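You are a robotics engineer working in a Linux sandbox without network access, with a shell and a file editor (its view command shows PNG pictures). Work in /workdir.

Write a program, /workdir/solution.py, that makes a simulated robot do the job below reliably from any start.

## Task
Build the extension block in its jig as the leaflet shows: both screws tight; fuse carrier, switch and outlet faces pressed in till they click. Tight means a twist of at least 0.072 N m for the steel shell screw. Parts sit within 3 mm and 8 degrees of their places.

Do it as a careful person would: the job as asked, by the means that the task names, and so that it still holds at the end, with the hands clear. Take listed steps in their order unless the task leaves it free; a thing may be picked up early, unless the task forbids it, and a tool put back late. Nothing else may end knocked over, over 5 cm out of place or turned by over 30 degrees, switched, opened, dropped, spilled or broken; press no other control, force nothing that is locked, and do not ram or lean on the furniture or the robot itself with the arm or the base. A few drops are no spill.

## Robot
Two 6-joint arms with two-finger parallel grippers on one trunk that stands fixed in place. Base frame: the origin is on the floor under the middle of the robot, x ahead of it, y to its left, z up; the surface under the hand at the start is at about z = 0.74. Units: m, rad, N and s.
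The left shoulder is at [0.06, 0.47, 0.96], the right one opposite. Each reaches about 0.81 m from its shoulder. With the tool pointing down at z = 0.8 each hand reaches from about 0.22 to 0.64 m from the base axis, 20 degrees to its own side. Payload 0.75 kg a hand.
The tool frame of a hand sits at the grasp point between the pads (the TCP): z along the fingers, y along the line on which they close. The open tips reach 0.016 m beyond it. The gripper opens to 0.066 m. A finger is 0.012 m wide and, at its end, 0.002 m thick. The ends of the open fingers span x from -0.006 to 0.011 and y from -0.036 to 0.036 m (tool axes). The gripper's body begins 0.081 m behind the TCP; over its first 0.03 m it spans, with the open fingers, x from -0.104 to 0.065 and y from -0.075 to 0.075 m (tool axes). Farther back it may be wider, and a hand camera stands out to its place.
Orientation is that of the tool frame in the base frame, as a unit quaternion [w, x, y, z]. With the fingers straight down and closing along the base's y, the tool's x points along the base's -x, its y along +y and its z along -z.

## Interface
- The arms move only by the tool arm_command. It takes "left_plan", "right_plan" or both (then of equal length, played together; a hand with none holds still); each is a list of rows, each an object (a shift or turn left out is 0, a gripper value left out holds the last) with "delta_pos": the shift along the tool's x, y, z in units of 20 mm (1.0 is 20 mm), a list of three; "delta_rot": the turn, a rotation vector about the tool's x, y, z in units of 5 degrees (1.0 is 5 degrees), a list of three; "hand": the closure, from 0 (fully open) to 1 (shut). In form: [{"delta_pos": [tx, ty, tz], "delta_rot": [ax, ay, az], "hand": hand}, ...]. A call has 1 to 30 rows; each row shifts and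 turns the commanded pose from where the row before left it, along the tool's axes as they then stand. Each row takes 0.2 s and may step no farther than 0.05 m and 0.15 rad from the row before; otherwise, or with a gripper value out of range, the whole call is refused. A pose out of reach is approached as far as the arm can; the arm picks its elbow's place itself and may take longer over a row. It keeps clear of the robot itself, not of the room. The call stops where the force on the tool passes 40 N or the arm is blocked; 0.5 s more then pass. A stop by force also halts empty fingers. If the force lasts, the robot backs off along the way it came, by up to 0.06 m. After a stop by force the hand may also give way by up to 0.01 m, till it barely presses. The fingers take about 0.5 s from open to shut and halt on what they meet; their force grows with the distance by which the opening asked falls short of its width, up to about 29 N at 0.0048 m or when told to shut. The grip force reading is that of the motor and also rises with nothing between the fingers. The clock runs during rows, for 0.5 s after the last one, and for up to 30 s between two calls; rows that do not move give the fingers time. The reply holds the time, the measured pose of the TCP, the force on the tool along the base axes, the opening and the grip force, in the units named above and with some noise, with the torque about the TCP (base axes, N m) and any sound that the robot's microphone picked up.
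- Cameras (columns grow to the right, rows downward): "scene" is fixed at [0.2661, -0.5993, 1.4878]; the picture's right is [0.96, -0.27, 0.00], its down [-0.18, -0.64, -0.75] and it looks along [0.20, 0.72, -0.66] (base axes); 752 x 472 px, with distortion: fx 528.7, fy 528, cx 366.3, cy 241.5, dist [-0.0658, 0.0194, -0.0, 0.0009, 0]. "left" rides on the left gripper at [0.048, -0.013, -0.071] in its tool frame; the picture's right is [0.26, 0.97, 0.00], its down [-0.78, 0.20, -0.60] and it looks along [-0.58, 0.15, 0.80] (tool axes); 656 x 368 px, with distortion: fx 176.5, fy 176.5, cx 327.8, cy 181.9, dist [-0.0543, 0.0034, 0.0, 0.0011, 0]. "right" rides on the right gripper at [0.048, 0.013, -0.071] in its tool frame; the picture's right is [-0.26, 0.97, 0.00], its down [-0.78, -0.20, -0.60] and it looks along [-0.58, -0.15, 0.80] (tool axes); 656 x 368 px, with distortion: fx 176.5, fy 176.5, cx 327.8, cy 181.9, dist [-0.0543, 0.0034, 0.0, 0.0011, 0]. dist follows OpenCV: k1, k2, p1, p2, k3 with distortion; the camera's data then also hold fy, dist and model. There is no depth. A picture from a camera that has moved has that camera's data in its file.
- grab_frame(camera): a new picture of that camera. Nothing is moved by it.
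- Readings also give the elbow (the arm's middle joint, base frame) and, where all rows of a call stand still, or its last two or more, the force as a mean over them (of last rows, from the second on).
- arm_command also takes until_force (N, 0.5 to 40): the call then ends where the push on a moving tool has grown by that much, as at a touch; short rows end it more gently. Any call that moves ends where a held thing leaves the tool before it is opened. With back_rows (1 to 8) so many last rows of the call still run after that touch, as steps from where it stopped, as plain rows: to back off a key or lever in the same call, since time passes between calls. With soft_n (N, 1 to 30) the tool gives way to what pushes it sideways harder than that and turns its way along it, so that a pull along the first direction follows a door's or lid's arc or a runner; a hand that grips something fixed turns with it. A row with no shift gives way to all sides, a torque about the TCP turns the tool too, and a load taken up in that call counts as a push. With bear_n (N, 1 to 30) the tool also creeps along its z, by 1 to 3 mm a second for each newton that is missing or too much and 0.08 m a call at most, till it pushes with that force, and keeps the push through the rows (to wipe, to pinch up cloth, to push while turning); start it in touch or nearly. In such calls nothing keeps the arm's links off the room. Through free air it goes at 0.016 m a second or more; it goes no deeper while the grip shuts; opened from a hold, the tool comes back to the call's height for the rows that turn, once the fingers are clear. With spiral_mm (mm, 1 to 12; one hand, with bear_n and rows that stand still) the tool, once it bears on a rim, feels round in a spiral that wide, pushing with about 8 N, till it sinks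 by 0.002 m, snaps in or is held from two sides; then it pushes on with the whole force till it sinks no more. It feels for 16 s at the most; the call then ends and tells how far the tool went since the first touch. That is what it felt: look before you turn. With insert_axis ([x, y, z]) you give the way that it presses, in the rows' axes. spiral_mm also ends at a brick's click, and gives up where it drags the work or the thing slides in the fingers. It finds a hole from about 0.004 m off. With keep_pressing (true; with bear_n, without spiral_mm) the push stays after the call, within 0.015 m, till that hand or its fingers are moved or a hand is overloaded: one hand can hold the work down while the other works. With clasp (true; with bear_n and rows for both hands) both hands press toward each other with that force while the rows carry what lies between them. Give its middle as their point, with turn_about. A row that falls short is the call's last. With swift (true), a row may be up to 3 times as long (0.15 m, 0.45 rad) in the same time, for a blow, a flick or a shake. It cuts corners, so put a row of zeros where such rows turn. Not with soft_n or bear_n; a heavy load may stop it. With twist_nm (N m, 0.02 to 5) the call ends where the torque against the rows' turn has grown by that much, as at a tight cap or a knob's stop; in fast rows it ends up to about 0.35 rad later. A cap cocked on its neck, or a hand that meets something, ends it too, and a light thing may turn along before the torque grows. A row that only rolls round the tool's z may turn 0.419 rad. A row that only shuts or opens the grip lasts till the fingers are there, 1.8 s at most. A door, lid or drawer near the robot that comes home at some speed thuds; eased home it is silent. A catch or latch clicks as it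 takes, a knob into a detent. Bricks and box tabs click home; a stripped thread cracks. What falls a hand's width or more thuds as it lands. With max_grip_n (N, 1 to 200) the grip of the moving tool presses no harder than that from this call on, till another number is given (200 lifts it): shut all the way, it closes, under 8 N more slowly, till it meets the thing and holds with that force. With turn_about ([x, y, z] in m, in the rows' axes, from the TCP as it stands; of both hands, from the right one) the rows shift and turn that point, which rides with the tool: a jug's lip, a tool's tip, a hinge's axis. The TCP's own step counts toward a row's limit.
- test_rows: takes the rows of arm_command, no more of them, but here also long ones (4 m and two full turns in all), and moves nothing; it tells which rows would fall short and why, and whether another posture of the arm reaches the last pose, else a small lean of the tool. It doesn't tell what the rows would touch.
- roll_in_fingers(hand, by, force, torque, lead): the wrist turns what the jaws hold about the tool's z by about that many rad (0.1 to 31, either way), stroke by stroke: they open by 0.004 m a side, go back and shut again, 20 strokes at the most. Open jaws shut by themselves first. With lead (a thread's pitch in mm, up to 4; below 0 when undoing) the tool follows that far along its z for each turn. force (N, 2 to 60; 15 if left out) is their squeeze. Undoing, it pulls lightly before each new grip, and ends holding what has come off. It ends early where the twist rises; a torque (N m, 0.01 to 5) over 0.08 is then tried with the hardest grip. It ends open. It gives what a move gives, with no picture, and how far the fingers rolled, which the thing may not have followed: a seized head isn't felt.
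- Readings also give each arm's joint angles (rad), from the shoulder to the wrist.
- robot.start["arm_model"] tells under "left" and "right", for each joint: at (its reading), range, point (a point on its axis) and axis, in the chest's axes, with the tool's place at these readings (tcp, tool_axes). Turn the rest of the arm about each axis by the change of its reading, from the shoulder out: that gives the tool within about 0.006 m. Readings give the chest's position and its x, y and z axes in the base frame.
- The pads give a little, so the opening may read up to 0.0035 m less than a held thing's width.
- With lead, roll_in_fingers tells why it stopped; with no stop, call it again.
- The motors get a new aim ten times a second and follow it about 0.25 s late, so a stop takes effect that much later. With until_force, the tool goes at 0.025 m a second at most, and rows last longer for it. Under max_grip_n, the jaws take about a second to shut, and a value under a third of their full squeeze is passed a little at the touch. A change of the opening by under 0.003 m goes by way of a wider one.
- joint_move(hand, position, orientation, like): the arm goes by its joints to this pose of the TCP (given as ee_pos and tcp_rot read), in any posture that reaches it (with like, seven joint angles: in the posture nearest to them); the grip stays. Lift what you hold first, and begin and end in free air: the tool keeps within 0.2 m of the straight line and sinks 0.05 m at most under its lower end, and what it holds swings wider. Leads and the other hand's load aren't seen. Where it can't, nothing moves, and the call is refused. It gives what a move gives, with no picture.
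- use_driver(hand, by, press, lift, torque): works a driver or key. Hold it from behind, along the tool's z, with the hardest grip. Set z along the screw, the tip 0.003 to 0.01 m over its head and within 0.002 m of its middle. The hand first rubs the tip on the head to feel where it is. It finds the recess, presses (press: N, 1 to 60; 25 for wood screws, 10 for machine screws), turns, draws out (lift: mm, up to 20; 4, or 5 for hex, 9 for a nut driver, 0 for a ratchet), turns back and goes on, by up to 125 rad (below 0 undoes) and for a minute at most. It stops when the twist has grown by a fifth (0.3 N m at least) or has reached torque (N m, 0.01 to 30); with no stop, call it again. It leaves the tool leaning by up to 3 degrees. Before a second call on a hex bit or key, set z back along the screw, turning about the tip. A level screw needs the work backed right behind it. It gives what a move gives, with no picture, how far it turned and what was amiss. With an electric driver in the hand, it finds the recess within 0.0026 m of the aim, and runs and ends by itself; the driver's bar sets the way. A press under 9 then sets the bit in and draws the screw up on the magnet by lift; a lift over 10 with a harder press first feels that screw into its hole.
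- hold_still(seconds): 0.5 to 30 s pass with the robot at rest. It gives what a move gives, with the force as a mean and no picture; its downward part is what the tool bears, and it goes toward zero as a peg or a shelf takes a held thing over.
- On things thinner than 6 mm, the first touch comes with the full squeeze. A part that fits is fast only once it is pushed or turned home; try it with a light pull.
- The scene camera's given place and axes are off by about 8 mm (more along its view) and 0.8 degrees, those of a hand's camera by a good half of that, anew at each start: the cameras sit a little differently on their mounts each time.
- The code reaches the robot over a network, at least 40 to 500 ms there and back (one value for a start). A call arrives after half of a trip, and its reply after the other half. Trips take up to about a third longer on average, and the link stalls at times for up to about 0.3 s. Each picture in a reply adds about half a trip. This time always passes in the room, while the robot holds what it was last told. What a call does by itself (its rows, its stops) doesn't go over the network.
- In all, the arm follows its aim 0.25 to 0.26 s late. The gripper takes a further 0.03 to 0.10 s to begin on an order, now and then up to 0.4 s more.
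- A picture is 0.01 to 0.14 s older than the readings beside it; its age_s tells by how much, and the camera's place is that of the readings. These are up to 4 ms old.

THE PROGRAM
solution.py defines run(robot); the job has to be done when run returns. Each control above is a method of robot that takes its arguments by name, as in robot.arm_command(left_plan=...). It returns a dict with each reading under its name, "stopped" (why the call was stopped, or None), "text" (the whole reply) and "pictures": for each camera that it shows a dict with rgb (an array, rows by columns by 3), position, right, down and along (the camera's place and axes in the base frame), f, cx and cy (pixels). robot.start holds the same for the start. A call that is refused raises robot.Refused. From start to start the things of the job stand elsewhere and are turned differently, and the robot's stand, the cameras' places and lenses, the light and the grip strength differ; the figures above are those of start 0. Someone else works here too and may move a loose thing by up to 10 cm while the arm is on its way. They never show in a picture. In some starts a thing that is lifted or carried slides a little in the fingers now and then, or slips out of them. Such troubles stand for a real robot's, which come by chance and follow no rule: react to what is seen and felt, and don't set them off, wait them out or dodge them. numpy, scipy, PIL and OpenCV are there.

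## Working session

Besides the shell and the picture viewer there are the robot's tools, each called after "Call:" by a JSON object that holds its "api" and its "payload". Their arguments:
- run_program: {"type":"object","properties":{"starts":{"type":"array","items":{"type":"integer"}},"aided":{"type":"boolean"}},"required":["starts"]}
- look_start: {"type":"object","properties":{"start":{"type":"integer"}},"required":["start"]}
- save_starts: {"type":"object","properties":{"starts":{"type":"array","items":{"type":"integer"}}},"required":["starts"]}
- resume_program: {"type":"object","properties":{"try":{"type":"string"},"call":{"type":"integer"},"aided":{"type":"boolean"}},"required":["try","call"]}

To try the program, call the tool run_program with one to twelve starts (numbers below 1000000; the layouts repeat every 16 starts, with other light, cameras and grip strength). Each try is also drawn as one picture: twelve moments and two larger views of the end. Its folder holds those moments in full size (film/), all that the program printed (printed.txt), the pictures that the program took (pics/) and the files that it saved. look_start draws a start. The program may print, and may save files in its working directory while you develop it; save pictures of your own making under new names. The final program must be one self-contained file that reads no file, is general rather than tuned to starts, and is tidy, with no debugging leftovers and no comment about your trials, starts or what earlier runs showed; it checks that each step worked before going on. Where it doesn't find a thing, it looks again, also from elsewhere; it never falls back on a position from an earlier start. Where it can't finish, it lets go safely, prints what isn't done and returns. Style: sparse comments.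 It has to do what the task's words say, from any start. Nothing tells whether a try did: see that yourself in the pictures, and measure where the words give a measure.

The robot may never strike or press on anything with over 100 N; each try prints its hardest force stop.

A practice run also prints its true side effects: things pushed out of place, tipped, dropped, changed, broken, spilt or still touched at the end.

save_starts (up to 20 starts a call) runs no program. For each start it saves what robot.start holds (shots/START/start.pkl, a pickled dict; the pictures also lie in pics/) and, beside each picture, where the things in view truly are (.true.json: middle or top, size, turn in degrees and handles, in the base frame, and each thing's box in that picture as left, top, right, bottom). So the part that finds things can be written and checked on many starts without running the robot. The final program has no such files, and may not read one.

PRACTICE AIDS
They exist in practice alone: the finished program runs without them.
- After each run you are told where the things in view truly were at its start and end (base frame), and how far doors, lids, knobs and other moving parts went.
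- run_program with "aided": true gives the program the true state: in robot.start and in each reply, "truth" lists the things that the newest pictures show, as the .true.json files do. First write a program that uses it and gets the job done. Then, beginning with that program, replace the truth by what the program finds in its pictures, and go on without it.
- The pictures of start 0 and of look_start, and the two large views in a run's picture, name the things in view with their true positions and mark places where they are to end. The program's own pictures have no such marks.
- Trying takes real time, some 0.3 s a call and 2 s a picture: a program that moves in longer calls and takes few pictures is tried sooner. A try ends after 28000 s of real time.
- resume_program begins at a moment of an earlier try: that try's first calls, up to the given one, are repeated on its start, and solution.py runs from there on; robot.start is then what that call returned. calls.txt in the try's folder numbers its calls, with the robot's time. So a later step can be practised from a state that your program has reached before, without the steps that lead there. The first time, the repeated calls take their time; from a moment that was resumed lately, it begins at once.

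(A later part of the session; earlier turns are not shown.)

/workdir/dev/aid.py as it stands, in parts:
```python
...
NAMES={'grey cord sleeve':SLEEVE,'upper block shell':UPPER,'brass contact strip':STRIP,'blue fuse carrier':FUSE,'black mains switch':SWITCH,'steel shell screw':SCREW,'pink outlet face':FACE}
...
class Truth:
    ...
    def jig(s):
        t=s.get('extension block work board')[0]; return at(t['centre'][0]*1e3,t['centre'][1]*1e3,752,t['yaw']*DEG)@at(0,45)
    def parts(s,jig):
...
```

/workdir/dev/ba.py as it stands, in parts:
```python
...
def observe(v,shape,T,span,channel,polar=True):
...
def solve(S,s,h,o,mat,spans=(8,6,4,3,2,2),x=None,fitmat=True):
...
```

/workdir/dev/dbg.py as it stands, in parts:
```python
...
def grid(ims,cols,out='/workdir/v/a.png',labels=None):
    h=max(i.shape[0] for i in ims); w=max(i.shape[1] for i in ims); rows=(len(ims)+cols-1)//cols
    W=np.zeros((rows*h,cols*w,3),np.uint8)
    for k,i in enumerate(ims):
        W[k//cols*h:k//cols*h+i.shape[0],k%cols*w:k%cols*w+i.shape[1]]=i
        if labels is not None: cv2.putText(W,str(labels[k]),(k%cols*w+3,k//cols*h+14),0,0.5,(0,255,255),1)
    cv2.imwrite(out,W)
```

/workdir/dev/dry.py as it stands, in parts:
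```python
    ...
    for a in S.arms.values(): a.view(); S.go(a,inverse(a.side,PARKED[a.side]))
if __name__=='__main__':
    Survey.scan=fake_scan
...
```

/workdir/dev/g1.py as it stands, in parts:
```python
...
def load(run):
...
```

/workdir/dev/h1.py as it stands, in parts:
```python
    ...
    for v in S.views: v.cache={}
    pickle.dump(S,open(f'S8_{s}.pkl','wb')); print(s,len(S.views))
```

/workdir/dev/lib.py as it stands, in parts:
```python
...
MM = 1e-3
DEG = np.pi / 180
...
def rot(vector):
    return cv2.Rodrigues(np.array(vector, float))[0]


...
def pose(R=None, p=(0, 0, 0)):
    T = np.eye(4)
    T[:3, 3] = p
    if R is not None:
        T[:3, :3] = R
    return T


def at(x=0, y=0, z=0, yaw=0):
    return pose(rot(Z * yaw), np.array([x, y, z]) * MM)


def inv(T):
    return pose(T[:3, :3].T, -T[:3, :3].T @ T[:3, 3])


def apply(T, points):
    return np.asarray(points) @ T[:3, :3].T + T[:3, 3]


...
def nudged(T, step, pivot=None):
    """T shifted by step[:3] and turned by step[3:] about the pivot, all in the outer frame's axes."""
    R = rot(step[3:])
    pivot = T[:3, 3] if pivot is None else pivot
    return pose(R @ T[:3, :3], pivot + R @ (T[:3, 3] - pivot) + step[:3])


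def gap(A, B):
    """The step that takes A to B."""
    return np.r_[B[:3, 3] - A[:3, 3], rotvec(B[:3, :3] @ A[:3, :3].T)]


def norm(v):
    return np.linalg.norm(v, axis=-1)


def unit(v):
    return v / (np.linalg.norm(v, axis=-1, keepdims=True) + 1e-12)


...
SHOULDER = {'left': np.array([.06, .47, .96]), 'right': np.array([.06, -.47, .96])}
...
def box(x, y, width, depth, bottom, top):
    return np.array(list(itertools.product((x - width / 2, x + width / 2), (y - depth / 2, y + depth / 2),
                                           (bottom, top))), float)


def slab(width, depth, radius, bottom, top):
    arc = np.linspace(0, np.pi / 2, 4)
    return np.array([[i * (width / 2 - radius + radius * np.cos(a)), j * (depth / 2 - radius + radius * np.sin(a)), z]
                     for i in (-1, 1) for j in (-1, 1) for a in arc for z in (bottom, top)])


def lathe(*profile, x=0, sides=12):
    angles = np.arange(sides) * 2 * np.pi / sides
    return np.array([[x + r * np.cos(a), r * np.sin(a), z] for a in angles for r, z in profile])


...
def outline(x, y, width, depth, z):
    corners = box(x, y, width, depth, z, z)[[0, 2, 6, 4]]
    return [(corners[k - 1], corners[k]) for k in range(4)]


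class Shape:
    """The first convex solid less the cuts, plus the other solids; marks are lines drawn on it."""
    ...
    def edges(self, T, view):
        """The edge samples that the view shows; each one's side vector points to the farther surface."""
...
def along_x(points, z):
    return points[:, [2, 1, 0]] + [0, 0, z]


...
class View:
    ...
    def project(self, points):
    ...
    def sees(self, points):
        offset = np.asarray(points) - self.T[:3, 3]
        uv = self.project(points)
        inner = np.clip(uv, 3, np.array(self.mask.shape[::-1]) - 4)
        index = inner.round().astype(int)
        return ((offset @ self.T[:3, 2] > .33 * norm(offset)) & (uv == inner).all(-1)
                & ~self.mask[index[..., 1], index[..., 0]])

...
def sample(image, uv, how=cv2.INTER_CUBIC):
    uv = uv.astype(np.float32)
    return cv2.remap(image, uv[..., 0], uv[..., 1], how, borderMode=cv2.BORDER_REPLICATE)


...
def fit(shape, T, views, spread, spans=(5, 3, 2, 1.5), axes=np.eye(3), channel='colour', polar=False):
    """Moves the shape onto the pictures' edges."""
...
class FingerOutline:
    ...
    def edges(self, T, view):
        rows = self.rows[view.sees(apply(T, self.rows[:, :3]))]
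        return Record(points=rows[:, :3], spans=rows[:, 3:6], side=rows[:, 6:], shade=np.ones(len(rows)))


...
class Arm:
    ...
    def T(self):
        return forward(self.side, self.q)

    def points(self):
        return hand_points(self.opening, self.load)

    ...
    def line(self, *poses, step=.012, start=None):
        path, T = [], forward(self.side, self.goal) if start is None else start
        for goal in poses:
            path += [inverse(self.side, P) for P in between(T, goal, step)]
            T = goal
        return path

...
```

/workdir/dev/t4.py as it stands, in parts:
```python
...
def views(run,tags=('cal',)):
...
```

```bash
cd /workdir/dev; cat > h2.py <<'E'
from dbg import *
from aid import NAMES
def tparts(S,v):
    b=[t for w in S.views[:16] for t in w.truth if t['name']=='extension block work board'][0]
    J=at(b['centre'][0]*1e3,b['centre'][1]*1e3,752,b['yaw']*DEG)@at(0,45); G=S.jig@inv(J); out=[]
    for t in v.truth:
        if t['name'] in NAMES:
            sh=NAMES[t['name']]; mid=(sh.corners.min(0)+sh.corners.max(0))/2
            out.append(Record(name=t['name'],shape=sh,T=G@pose(rot(Z*t['yaw']*DEG),t['centre'])@pose(p=-mid),tilt=t['tilt'],centre=apply(G,t['centre']),truth=t))
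    return out
def nearest(S,v,w):
    return min([p for p in tparts(S,v) if w in p.name],key=lambda p:norm(p.centre-apply(v.tool,[0,0,.03])))
def rect(v,c,half,size=380,up=Z):
    "virtual pinhole camera looking at c"
    z=unit(c-v.T[:3,3]); x=unit(np.cross(z,up)); y=np.cross(z,x); d=norm(c-v.T[:3,3])
    g=(np.arange(size)-size/2+.5)/size*2*half
    P=c+g[None,:,None]*x+g[:,None,None]*y
    im=sample(v.rgb,v.project(P))[...,::-1].astype(float)
    im=(255*np.clip(im/np.percentile(im,99.8),0,1)**.75).astype(np.uint8).copy()
    def pr(Q):
        r=Q-v.T[:3,3]; r=r/(r@z)[...,None]*d
        return np.stack([r@x,r@y],-1)/(2*half)*size+size/2-.5
    return im,pr
def over(im,pr,v,M,T,col=(0,0,255)):
    e=M.edges(T,v)
    for a,b in zip(pr(apply(T,e.points-e.spans*.2)),pr(apply(T,e.points+e.spans*.2))):
        cv2.line(im,tuple((a*16).round().astype(int).tolist()),tuple((b*16).round().astype(int).tolist()),col,1,cv2.LINE_AA,4)
    return im
if __name__=='__main__':
    ims=[];lab=[]
    for a in sys.argv[1:]:
        s,w,k0,k1,half=a.split(','); S=pickle.load(open(f'S8_{s}.pkl','rb'))
        for k in range(int(k0),int(k1)+1):
            v=S.views[k]; p=nearest(S,v,w); ims.append(rect(v,p.centre,float(half)*MM,300)[0]); lab.append(f'{s}:{k} {p.tilt} {norm(p.centre-v.T[:3,3])*1e3:.0f}')
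    grid(ims,5,labels=lab)
E
python3 h2.py 2,face,16,20,30 3,face,16,20,30 11,face,21,25,30 2,sleeve,31,35,24
```

```text
(no output)
```

View /workdir/v/a.png

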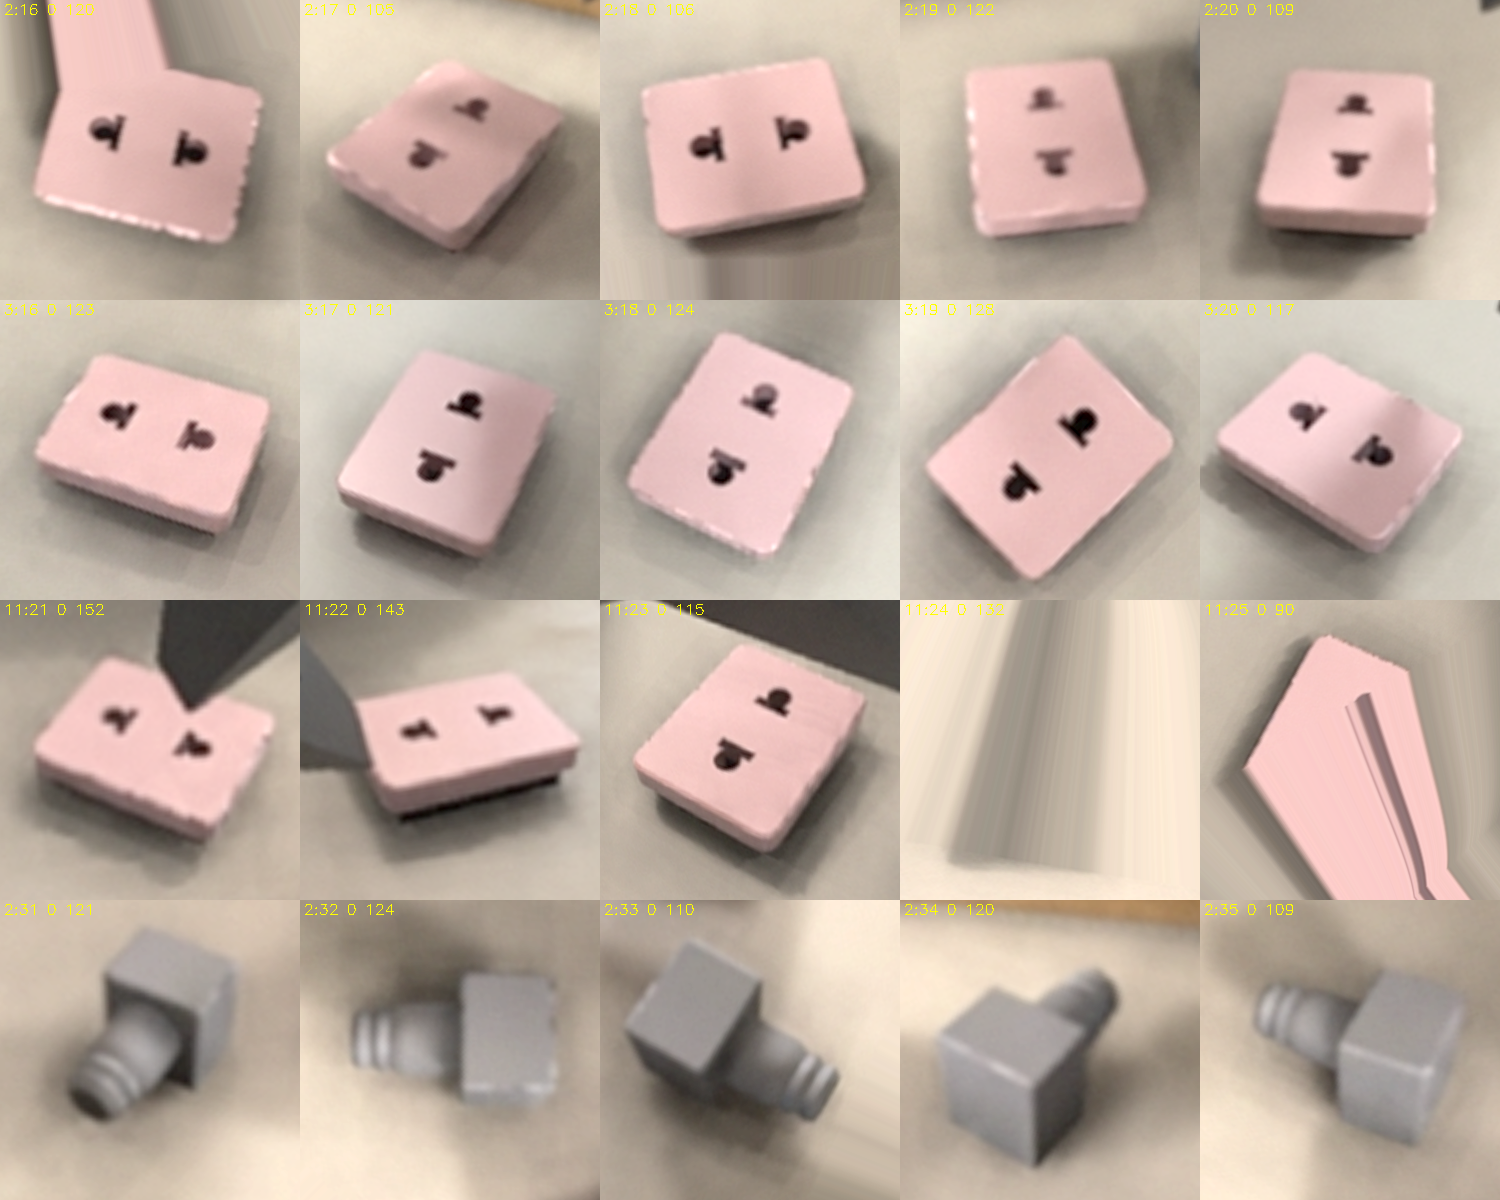

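```bash
cd /workdir/dev; python3 h2.py 0,fuse,16,20,26 3,fuse,21,25,26 2,switch,21,25,26 9,switch,16,20,26 2,screw,26,30,15; cp ../v/a.png ../v/b.png; cat > h3.py <<'E'
from h2 import *
ims=[];lab=[]
for s,w,ks,half in((0,'strip',range(28,33),56),(11,'strip',range(16,21),56)):
    S=pickle.load(open(f'S8_{s}.pkl','rb'))
    for k in ks:
        v=S.views[k]; p=nearest(S,v,w); ims.append(rect(v,p.centre,half*MM,500)[0]); lab.append(f'{s}:{k}')
grid(ims[:9],3,labels=lab)
E
python3 h3.py
```

```text
(no output)
```

View /workdir/v/b.png

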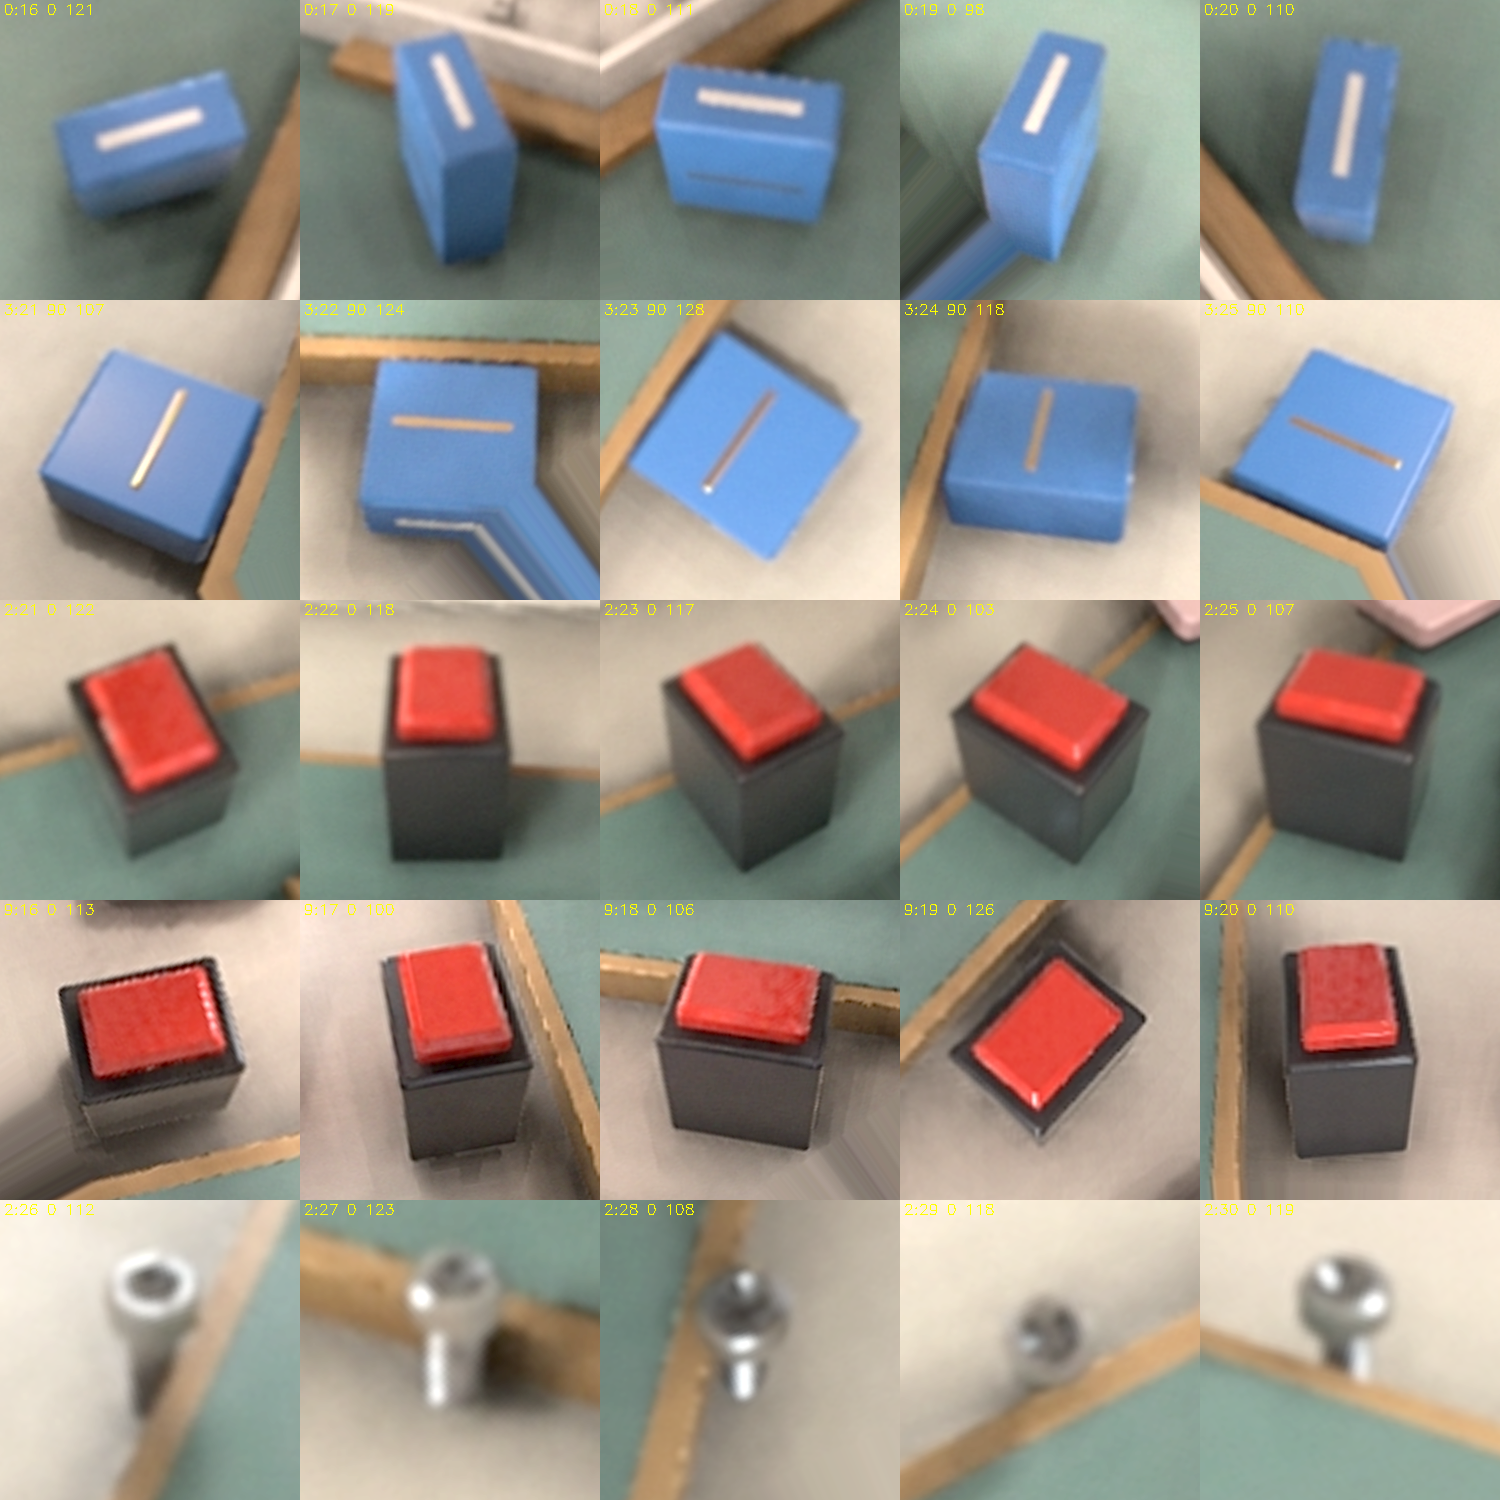

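View /workdir/v/a.png

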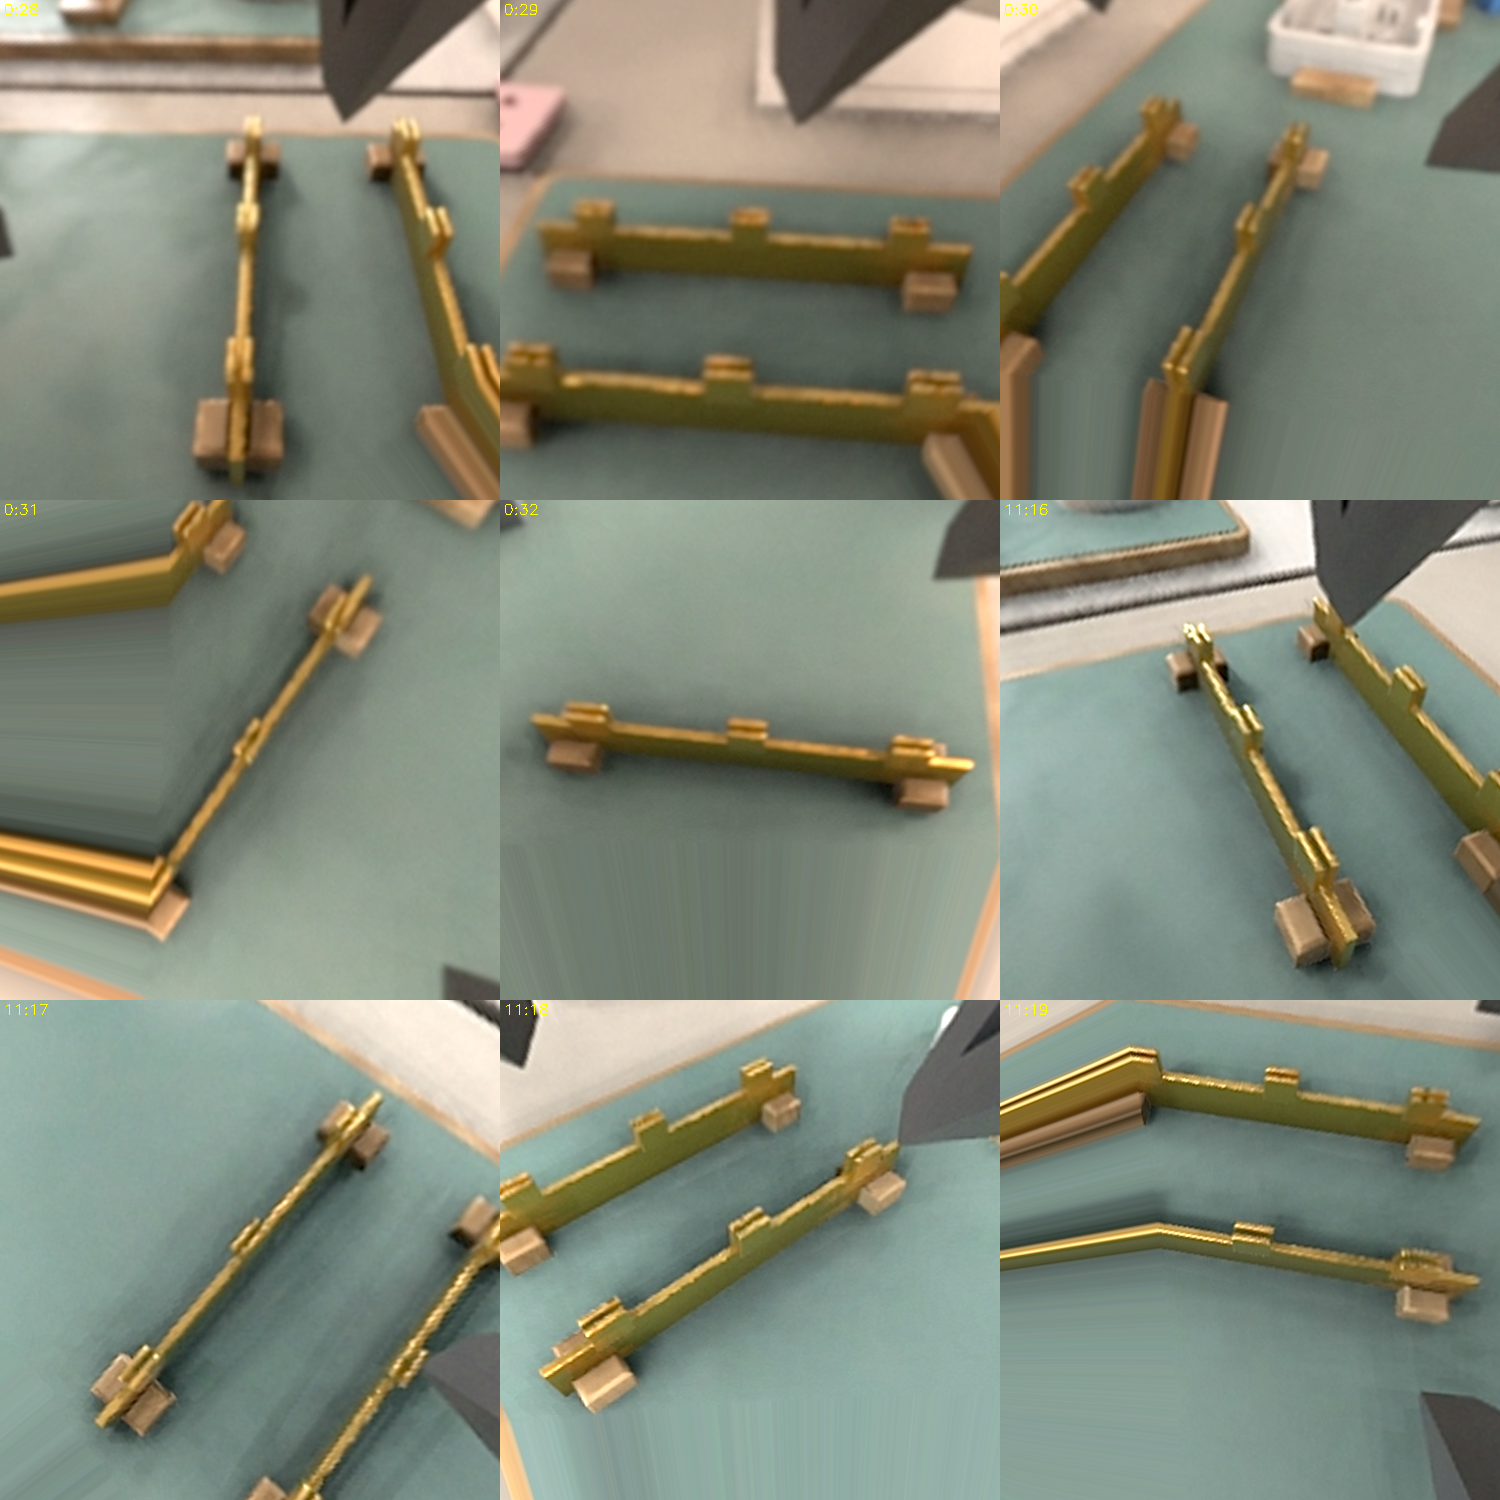

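```bash
cd /workdir/dev; cat > h3.py <<'E'
from h2 import *
ims=[];lab=[]
for s,w,ks in((0,'upper',range(21,28)),(3,'upper',range(26,33)),(9,'upper',range(21,28))):
    S=pickle.load(open(f'S8_{s}.pkl','rb'))
    for k in ks:
        v=S.views[k]; p=nearest(S,v,w)
        xs,ys=np.meshgrid(np.arange(-120,120,1/3),np.arange(40,-40,-1/3))
        P=apply(p.T,np.stack([xs,ys,xs*0+14],-1)*MM); im=(sample(v.rgb,v.project(P))[...,::-1]*v.sees(P)[...,None]).astype(np.uint8)
        if v.sees(P).mean()>.45 and p.tilt==0: ims.append(im); lab.append(f'{s}:{k} {p.tilt}')
grid(ims[:10],2,labels=lab)
E
python3 h3.py
```

```text
(no output)
```

View /workdir/v/a.png

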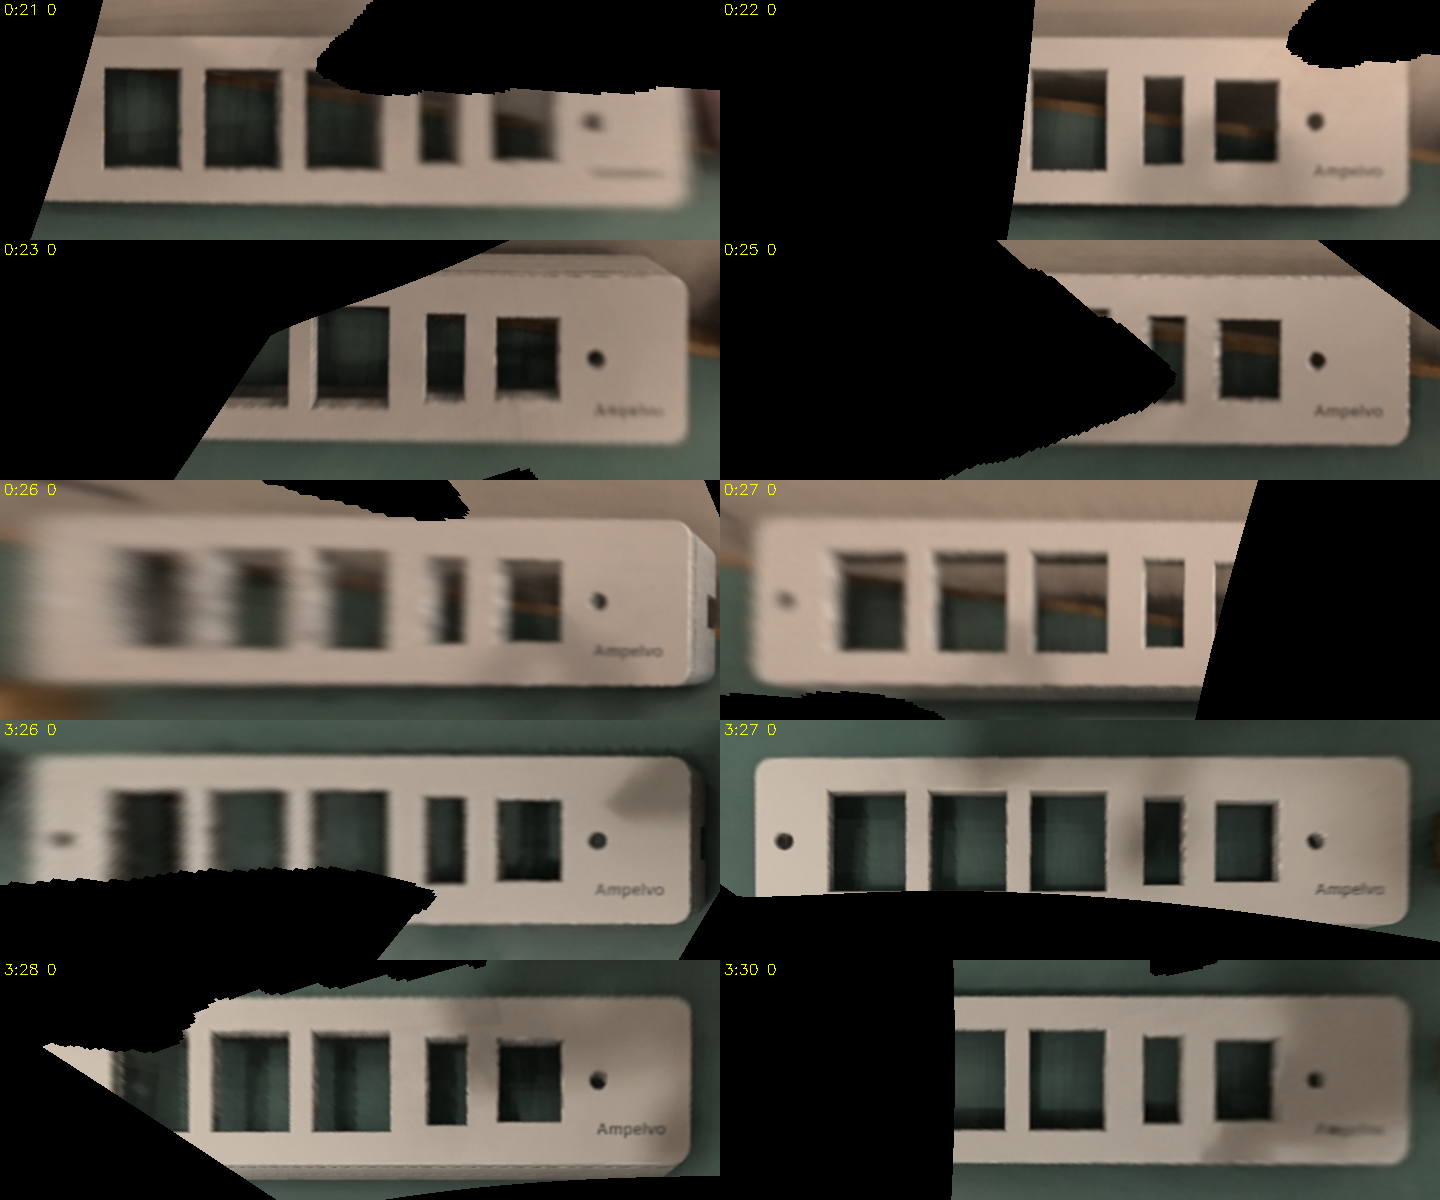

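```bash
cd /workdir/dev; cat > h4.py <<'E'
from h2 import *
from ba import observe
def rod(z,L,w,x): return [(np.array(a,float),np.array(b,float)) for s in(-1,1) for dz in(-w/2,w/2) for a,b in [((s*x,-L/2,z+dz),(s*x,L/2,z+dz))]]
B={'fuse':(lambda p:Shape([box(0,0,p['w'],p['d'],0,p['h'])],marks=outline(0,0,p['mw'],p['md'],p['h'])),dict(w=12,d=28,h=30,mw=2.6,md=17)),
 'switch':(lambda p:Shape([box(0,0,p['w'],p['d'],0,p['h']),box(0,0,p['cw'],p['cd'],p['h'],p['top'])]),dict(w=20,d=26,h=28,cw=15,cd=20,top=32)),
 'sleeve':(lambda p:Shape([box(0,0,p['w'],p['d'],0,p['h']),along_x(lathe((p['r0'],7),(p['r1'],p['l'])),p['z'])]),dict(w=14,d=18,h=20,r0=6.5,r1=4.5,l=24,z=12)),
 'face':(lambda p:Shape([slab(p['w'],p['d'],p['r'],p['b'],p['h']),box(0,0,p['bw'],p['bd'],0,p['b'])]),dict(w=31,d=39,r=3,b=7,h=12,bw=25,bd=33)),
 'screw':(lambda p:Shape([lathe((p['r'],p['b']),(p['r'],p['h'])),lathe((p['s'],0),(p['s'],p['b']))],step=1),dict(r=4.5,b=16,h=20,s=2)),
 'strip':(lambda p:Shape([box(0,0,p['l'],p['t'],0,p['h'])]+[box(x*p['p'],0,p['cw'],p['ct'],p['h']-1,p['top']) for x in(-1,0,1)]),dict(l=96,t=2,h=14,p=34,cw=8,ct=4,top=19)),
 'upper':(lambda p:Shape([slab(p['l'],p['d'],p['r'],0,p['h'])],[slab(214,50,3,0,p['h']-p['t'])]+[box(p['c']+x*p['p'],0,p['fw'],p['fd'],10,15) for x in(-1,0,1)]+[box(p['ux'],0,p['uw'],p['ud'],10,15),box(p['sx'],0,p['sw'],p['sd'],10,15)]+[lathe((p['hr'],10),(p['hr'],15),x=p[x]) for x in('h0','h1')],step=2),
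   dict(l=220,d=56,r=6,h=14,t=2.6,c=-37,p=34,fw=26,fd=33,ux=28,uw=14,ud=30,sx=56,sw=22,sd=28,hr=2.6,h0=-100,h1=79))}
D={'fuse':[(0,16,20),(9,34,38)],'switch':[(2,21,25),(9,16,20)],'sleeve':[(2,31,35)],'face':[(2,16,20),(3,16,20),(11,21,23)],'screw':[(2,26,30),(2,36,40),(9,28,33)],'strip':[(0,28,32),(11,16,20)],'upper':[(0,21,27),(3,26,32)]}
w=sys.argv[1]; make,p=B[w]; p0=dict(p); items=[]
for s,a,b in D[w]:
    S=pickle.load(open(f'S8_{s}.pkl','rb')); vs=S.views[a:b+1]; t=nearest(S,vs[2],w)
    if t.tilt>5: continue
    T=t.T.copy(); T[2,3]=S.jig[2,3]-(.012 if t.truth['foot_top_z'][0]<.745 else 0)
    M=make(p); T=fit(M,T,vs,(3,3,.3,.5,.5,2),(6,4,3,2)).T
    items+=[[v,fit(M,T,[v],(.7,.7,.3,.2,.2,.3),(3,2,1.5)).T,T] for v in vs if v.sees(apply(T,M.corners)).mean()>.3]
keys=list(p)
for it in range(4):
    M=make(p); Ms=[make(dict(p,**{k:p[k]+.05})) for k in keys]; A=[];r=[];n=len(keys)+6*len(items); pri=[]
    for i,(v,T,T0) in enumerate(items):
        o=observe(v,M,T,1.5 if it else 2.5,'colour',False); uv=v.project(apply(T,o.P)); J=np.zeros((len(uv),n))
        for k,N in enumerate(Ms):
            d=norm(N.points[None]-o.P[:,None])+.01*(1-abs(unit(o.spans)@unit(N.spans).T)); Q=N.points[d.argmin(1)]; dd=Q-o.P; dd-=unit(o.spans)*(dd*unit(o.spans)).sum(1)[:,None]; dd[norm(dd)>2e-4]=0
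            J[:,k]=((v.project(apply(T,o.P+dd))-uv)*o.n).sum(1)/.05
        for k in range(6): J[:,len(keys)+6*i+k]=((v.project(apply(nudged(T,np.eye(6)[k]*1e-5),o.P))-uv)*o.n).sum(1)*100
        e=o.d-(uv*o.n).sum(1); ww=o.w/np.sqrt(1+(e/.6)**2)/.5; A.append(J*ww[:,None]); r.append(e*ww); pri.append(gap(T0,T)*1e3)
    sg=np.r_[[1.5]*len(keys),np.tile([.7,.7,.2,4,4,6],len(items))]; cur=np.r_[[p[k]-p0[k] for k in keys],np.concatenate(pri)]
    A=np.vstack(A); H=A.T@A+np.diag(sg**-2); x=np.linalg.solve(H,A.T@np.concatenate(r)-cur/sg**2)
    for k,key in enumerate(keys): p[key]+=x[k]
    for i,m in enumerate(items): m[1]=nudged(m[1],x[len(keys)+6*i:][:6]*1e-3)
print(w,' '.join(f'{k}={p[k]:.1f}' for k in keys))
M=make(p); ims=[]
for v,T,_ in items[::max(1,len(items)//5)][:5]:
    c=apply(T,(M.corners.min(0)+M.corners.max(0))/2); im,pr=rect(v,c,np.ptp(M.corners,axis=0).max()*.75,300); ims.append(over(im,pr,v,M,T))
grid(ims,5,f'/workdir/v/{w}.png')
E
(for w in fuse switch sleeve face; do python3 h4.py $w; done) & (for w in screw strip upper; do python3 h4.py $w; done); wait; python3 -c "
import cv2,numpy as np
cv2.imwrite('/workdir/v/a.png',np.vstack([cv2.imread(f'/workdir/v/{w}.png') for w in ('switch','sleeve','face','screw')]))"
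```

```text
fuse w=11.7 d=27.5 h=29.8 mw=2.4 md=16.5
screw r=4.5 b=16.1 h=19.2 s=2.1
switch w=19.6 d=25.6 h=27.3 cw=14.6 cd=20.1 top=31.0
strip l=96.8 t=2.2 h=12.3 p=34.3 cw=8.1 ct=4.1 top=18.2
sleeve w=13.8 d=17.4 h=19.0 r0=6.7 r1=4.1 l=24.2 z=11.3
face w=31.1 d=38.8 r=3.1 b=6.3 h=11.5 bw=22.8 bd=31.7
upper l=221.1 d=56.5 r=6.1 h=13.4 t=2.6 c=-37.6 p=33.7 fw=26.1 fd=33.9 ux=28.4 uw=13.4 ud=29.5 sx=56.0 sw=21.2 sd=27.9 hr=2.5 h0=-100.5 h1=79.2
```

View /workdir/v/a.png

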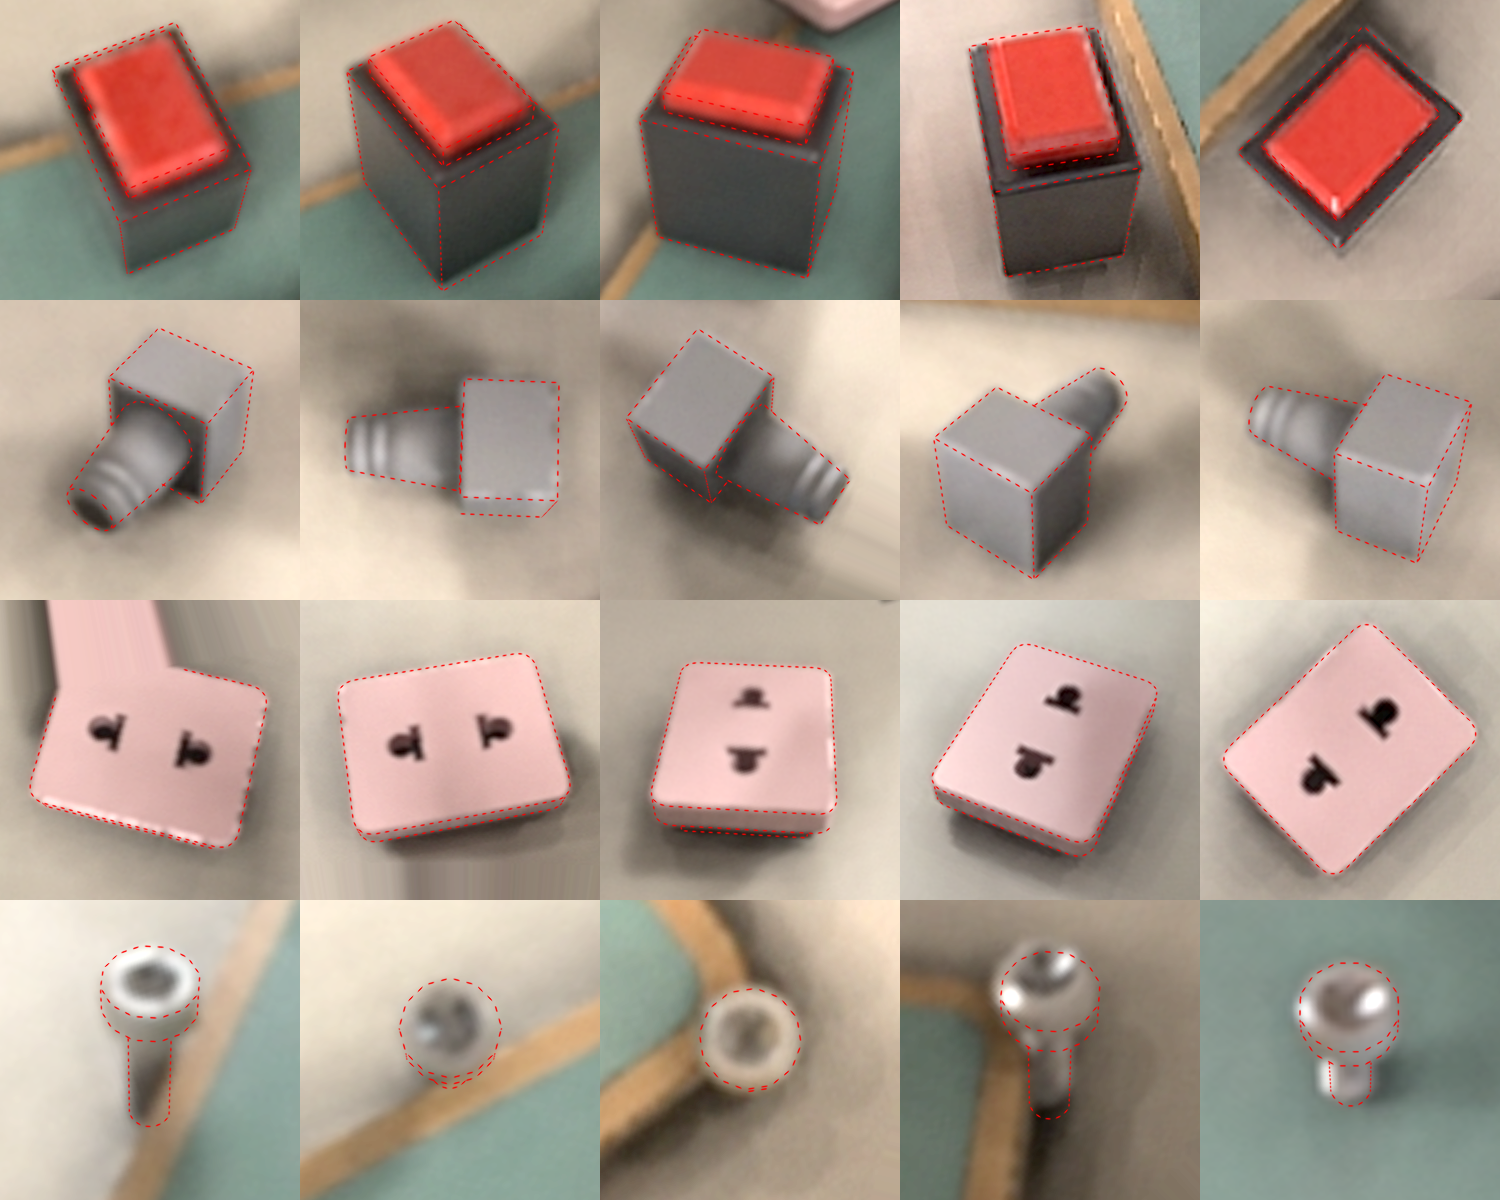

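```bash
cd /workdir/dev; cat > h5.py <<'E'
from dbg import *
from aid import NAMES
from rec import calls
for s in range(16):
    th={}
    for c in('scene','left','right'):
        for t in json.load(open(f'/workdir/shots/{s}/pics/000_{c}.true.json'))['things']: th[t['name'],tuple(t['centre'])]=t
    lo=[t for t in th.values() if t['name']=='lower block shell']
    out=[]
    for t in sorted(th.values(),key=lambda t:t['name']):
        if t['name'] in NAMES and 'strip' not in t['name']:
            c=np.array(t['centre']); d=min(norm((c-SHOULDER[h])[:2]) for h in SHOULDER)
            out.append(f"{t['name'].split()[-1 if 'upper' not in t['name'] and 'fuse' not in t['name'] else 0][:3]}({c[0]*1e3:.0f},{c[1]*1e3:.0f}){'B' if t['foot_top_z'][0]>.748 else ''}"+(f"t{t['tilt']}" if t['tilt'] else '')+(f"y{t['yaw']:.0f}" if 'upper' in t['name'] else '')+(f"[{d:.2f}]" if d>.62 else ''))
    print(s,lo[0]['centre'][:2] if lo else '',*out)
E
python3 h5.py
```

```text
0 [0.55, 0.045] swi(586,-243)t90 blu(492,57)B sle(478,155)B fac(429,324)t44 fac(369,198)t23 fac(657,337) scr(356,-136) scr(485,-123)B upp(389,36)By98
1  swi(610,-82)B[0.67] blu(599,-36)B[0.69] sle(612,-182)B[0.62] fac(475,329)t10 fac(313,-41) fac(313,70) scr(342,-99) scr(507,-240) upp(443,45)By-90
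2 [0.55, 0.045] swi(615,111)B[0.66] blu(557,-104)B sle(332,-36) fac(309,19) fac(622,41)B[0.71] fac(457,156)B scr(377,135) upp(444,-49)By-88
3  swi(667,-343)t90[0.62] blu(414,-116)t90 sle(675,-192)B[0.67] fac(353,114) fac(507,117)B fac(375,-18) scr(530,-301)B scr(457,-270)B upp(493,-55)By-90
4 [0.55, -0.005] swi(619,-136)B[0.65] blu(580,-289) sle(383,-122)B fac(683,250)[0.66] fac(361,87) fac(393,156)B scr(396,-37)B upp(443,-5)By-90
5 [0.55, 0.045] swi(603,-144)B[0.63] blu(401,-114)B sle(614,148)B[0.64] fac(716,313)[0.67] fac(350,-77) fac(323,158) scr(339,43) scr(372,61) upp(443,45)By-90
6 [0.55, 0.045] swi(340,-218)t90 blu(536,-189)B sle(540,-240) fac(499,322)t26 fac(397,296)B fac(341,-5) scr(491,-129)B scr(359,165) upp(388,82)By-9
7  swi(413,-149)B blu(484,-251)B sle(616,-78)B[0.68] fac(469,232)B fac(636,272)t23 fac(618,89)B[0.68] scr(354,-221) scr(474,-167)B upp(396,-11)By-124
8  swi(348,-119)t90 blu(467,153)B sle(476,-71)B fac(429,236)B fac(314,270) fac(690,303)[0.65] scr(554,-221)B scr(593,-205)B upp(395,44)By18
9 [0.55, 0.045] swi(361,33) blu(408,-87)B sle(615,-184)B[0.62] fac(468,292)B fac(328,161) fac(310,52) scr(590,-135)B[0.63] scr(575,-228)t81 upp(443,45)By-90
10 [0.55, 0.045] swi(434,-36)B blu(664,-194)[0.66] sle(481,84)B fac(634,192)t43[0.64] fac(429,331)t22 fac(374,35)t36 scr(499,-59)B scr(437,86)B upp(340,199)t12y82
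11  swi(349,-106) blu(396,-64)B sle(652,-219)t90[0.64] fac(411,308)Bt8 fac(304,-44) fac(473,165)B scr(425,125)B upp(337,127)t7y-106
12  swi(540,-241)t90 blu(347,-131) sle(621,-99)B[0.67] fac(453,325)t30 fac(351,190) fac(375,266)t31 upp(400,45)By135
13 [0.55, 0.045] swi(589,-215)B blu(363,-185)t90 sle(507,-177)B fac(614,103)B[0.66] fac(365,128)t23 fac(293,236) scr(343,-77) upp(443,45)By-90
14 [0.55, 0.045] swi(349,-51) blu(420,-107)B sle(340,-108) fac(454,198)B fac(621,61)B[0.69] fac(334,27) scr(496,-10)B[0.63] scr(523,-197)B upp(443,45)By-90
15 [0.55, 0.045] swi(402,-116)B blu(444,74)B sle(535,-216)B fac(499,328) fac(288,68) fac(327,-97) scr(568,-142)B upp(389,214)By-107
```

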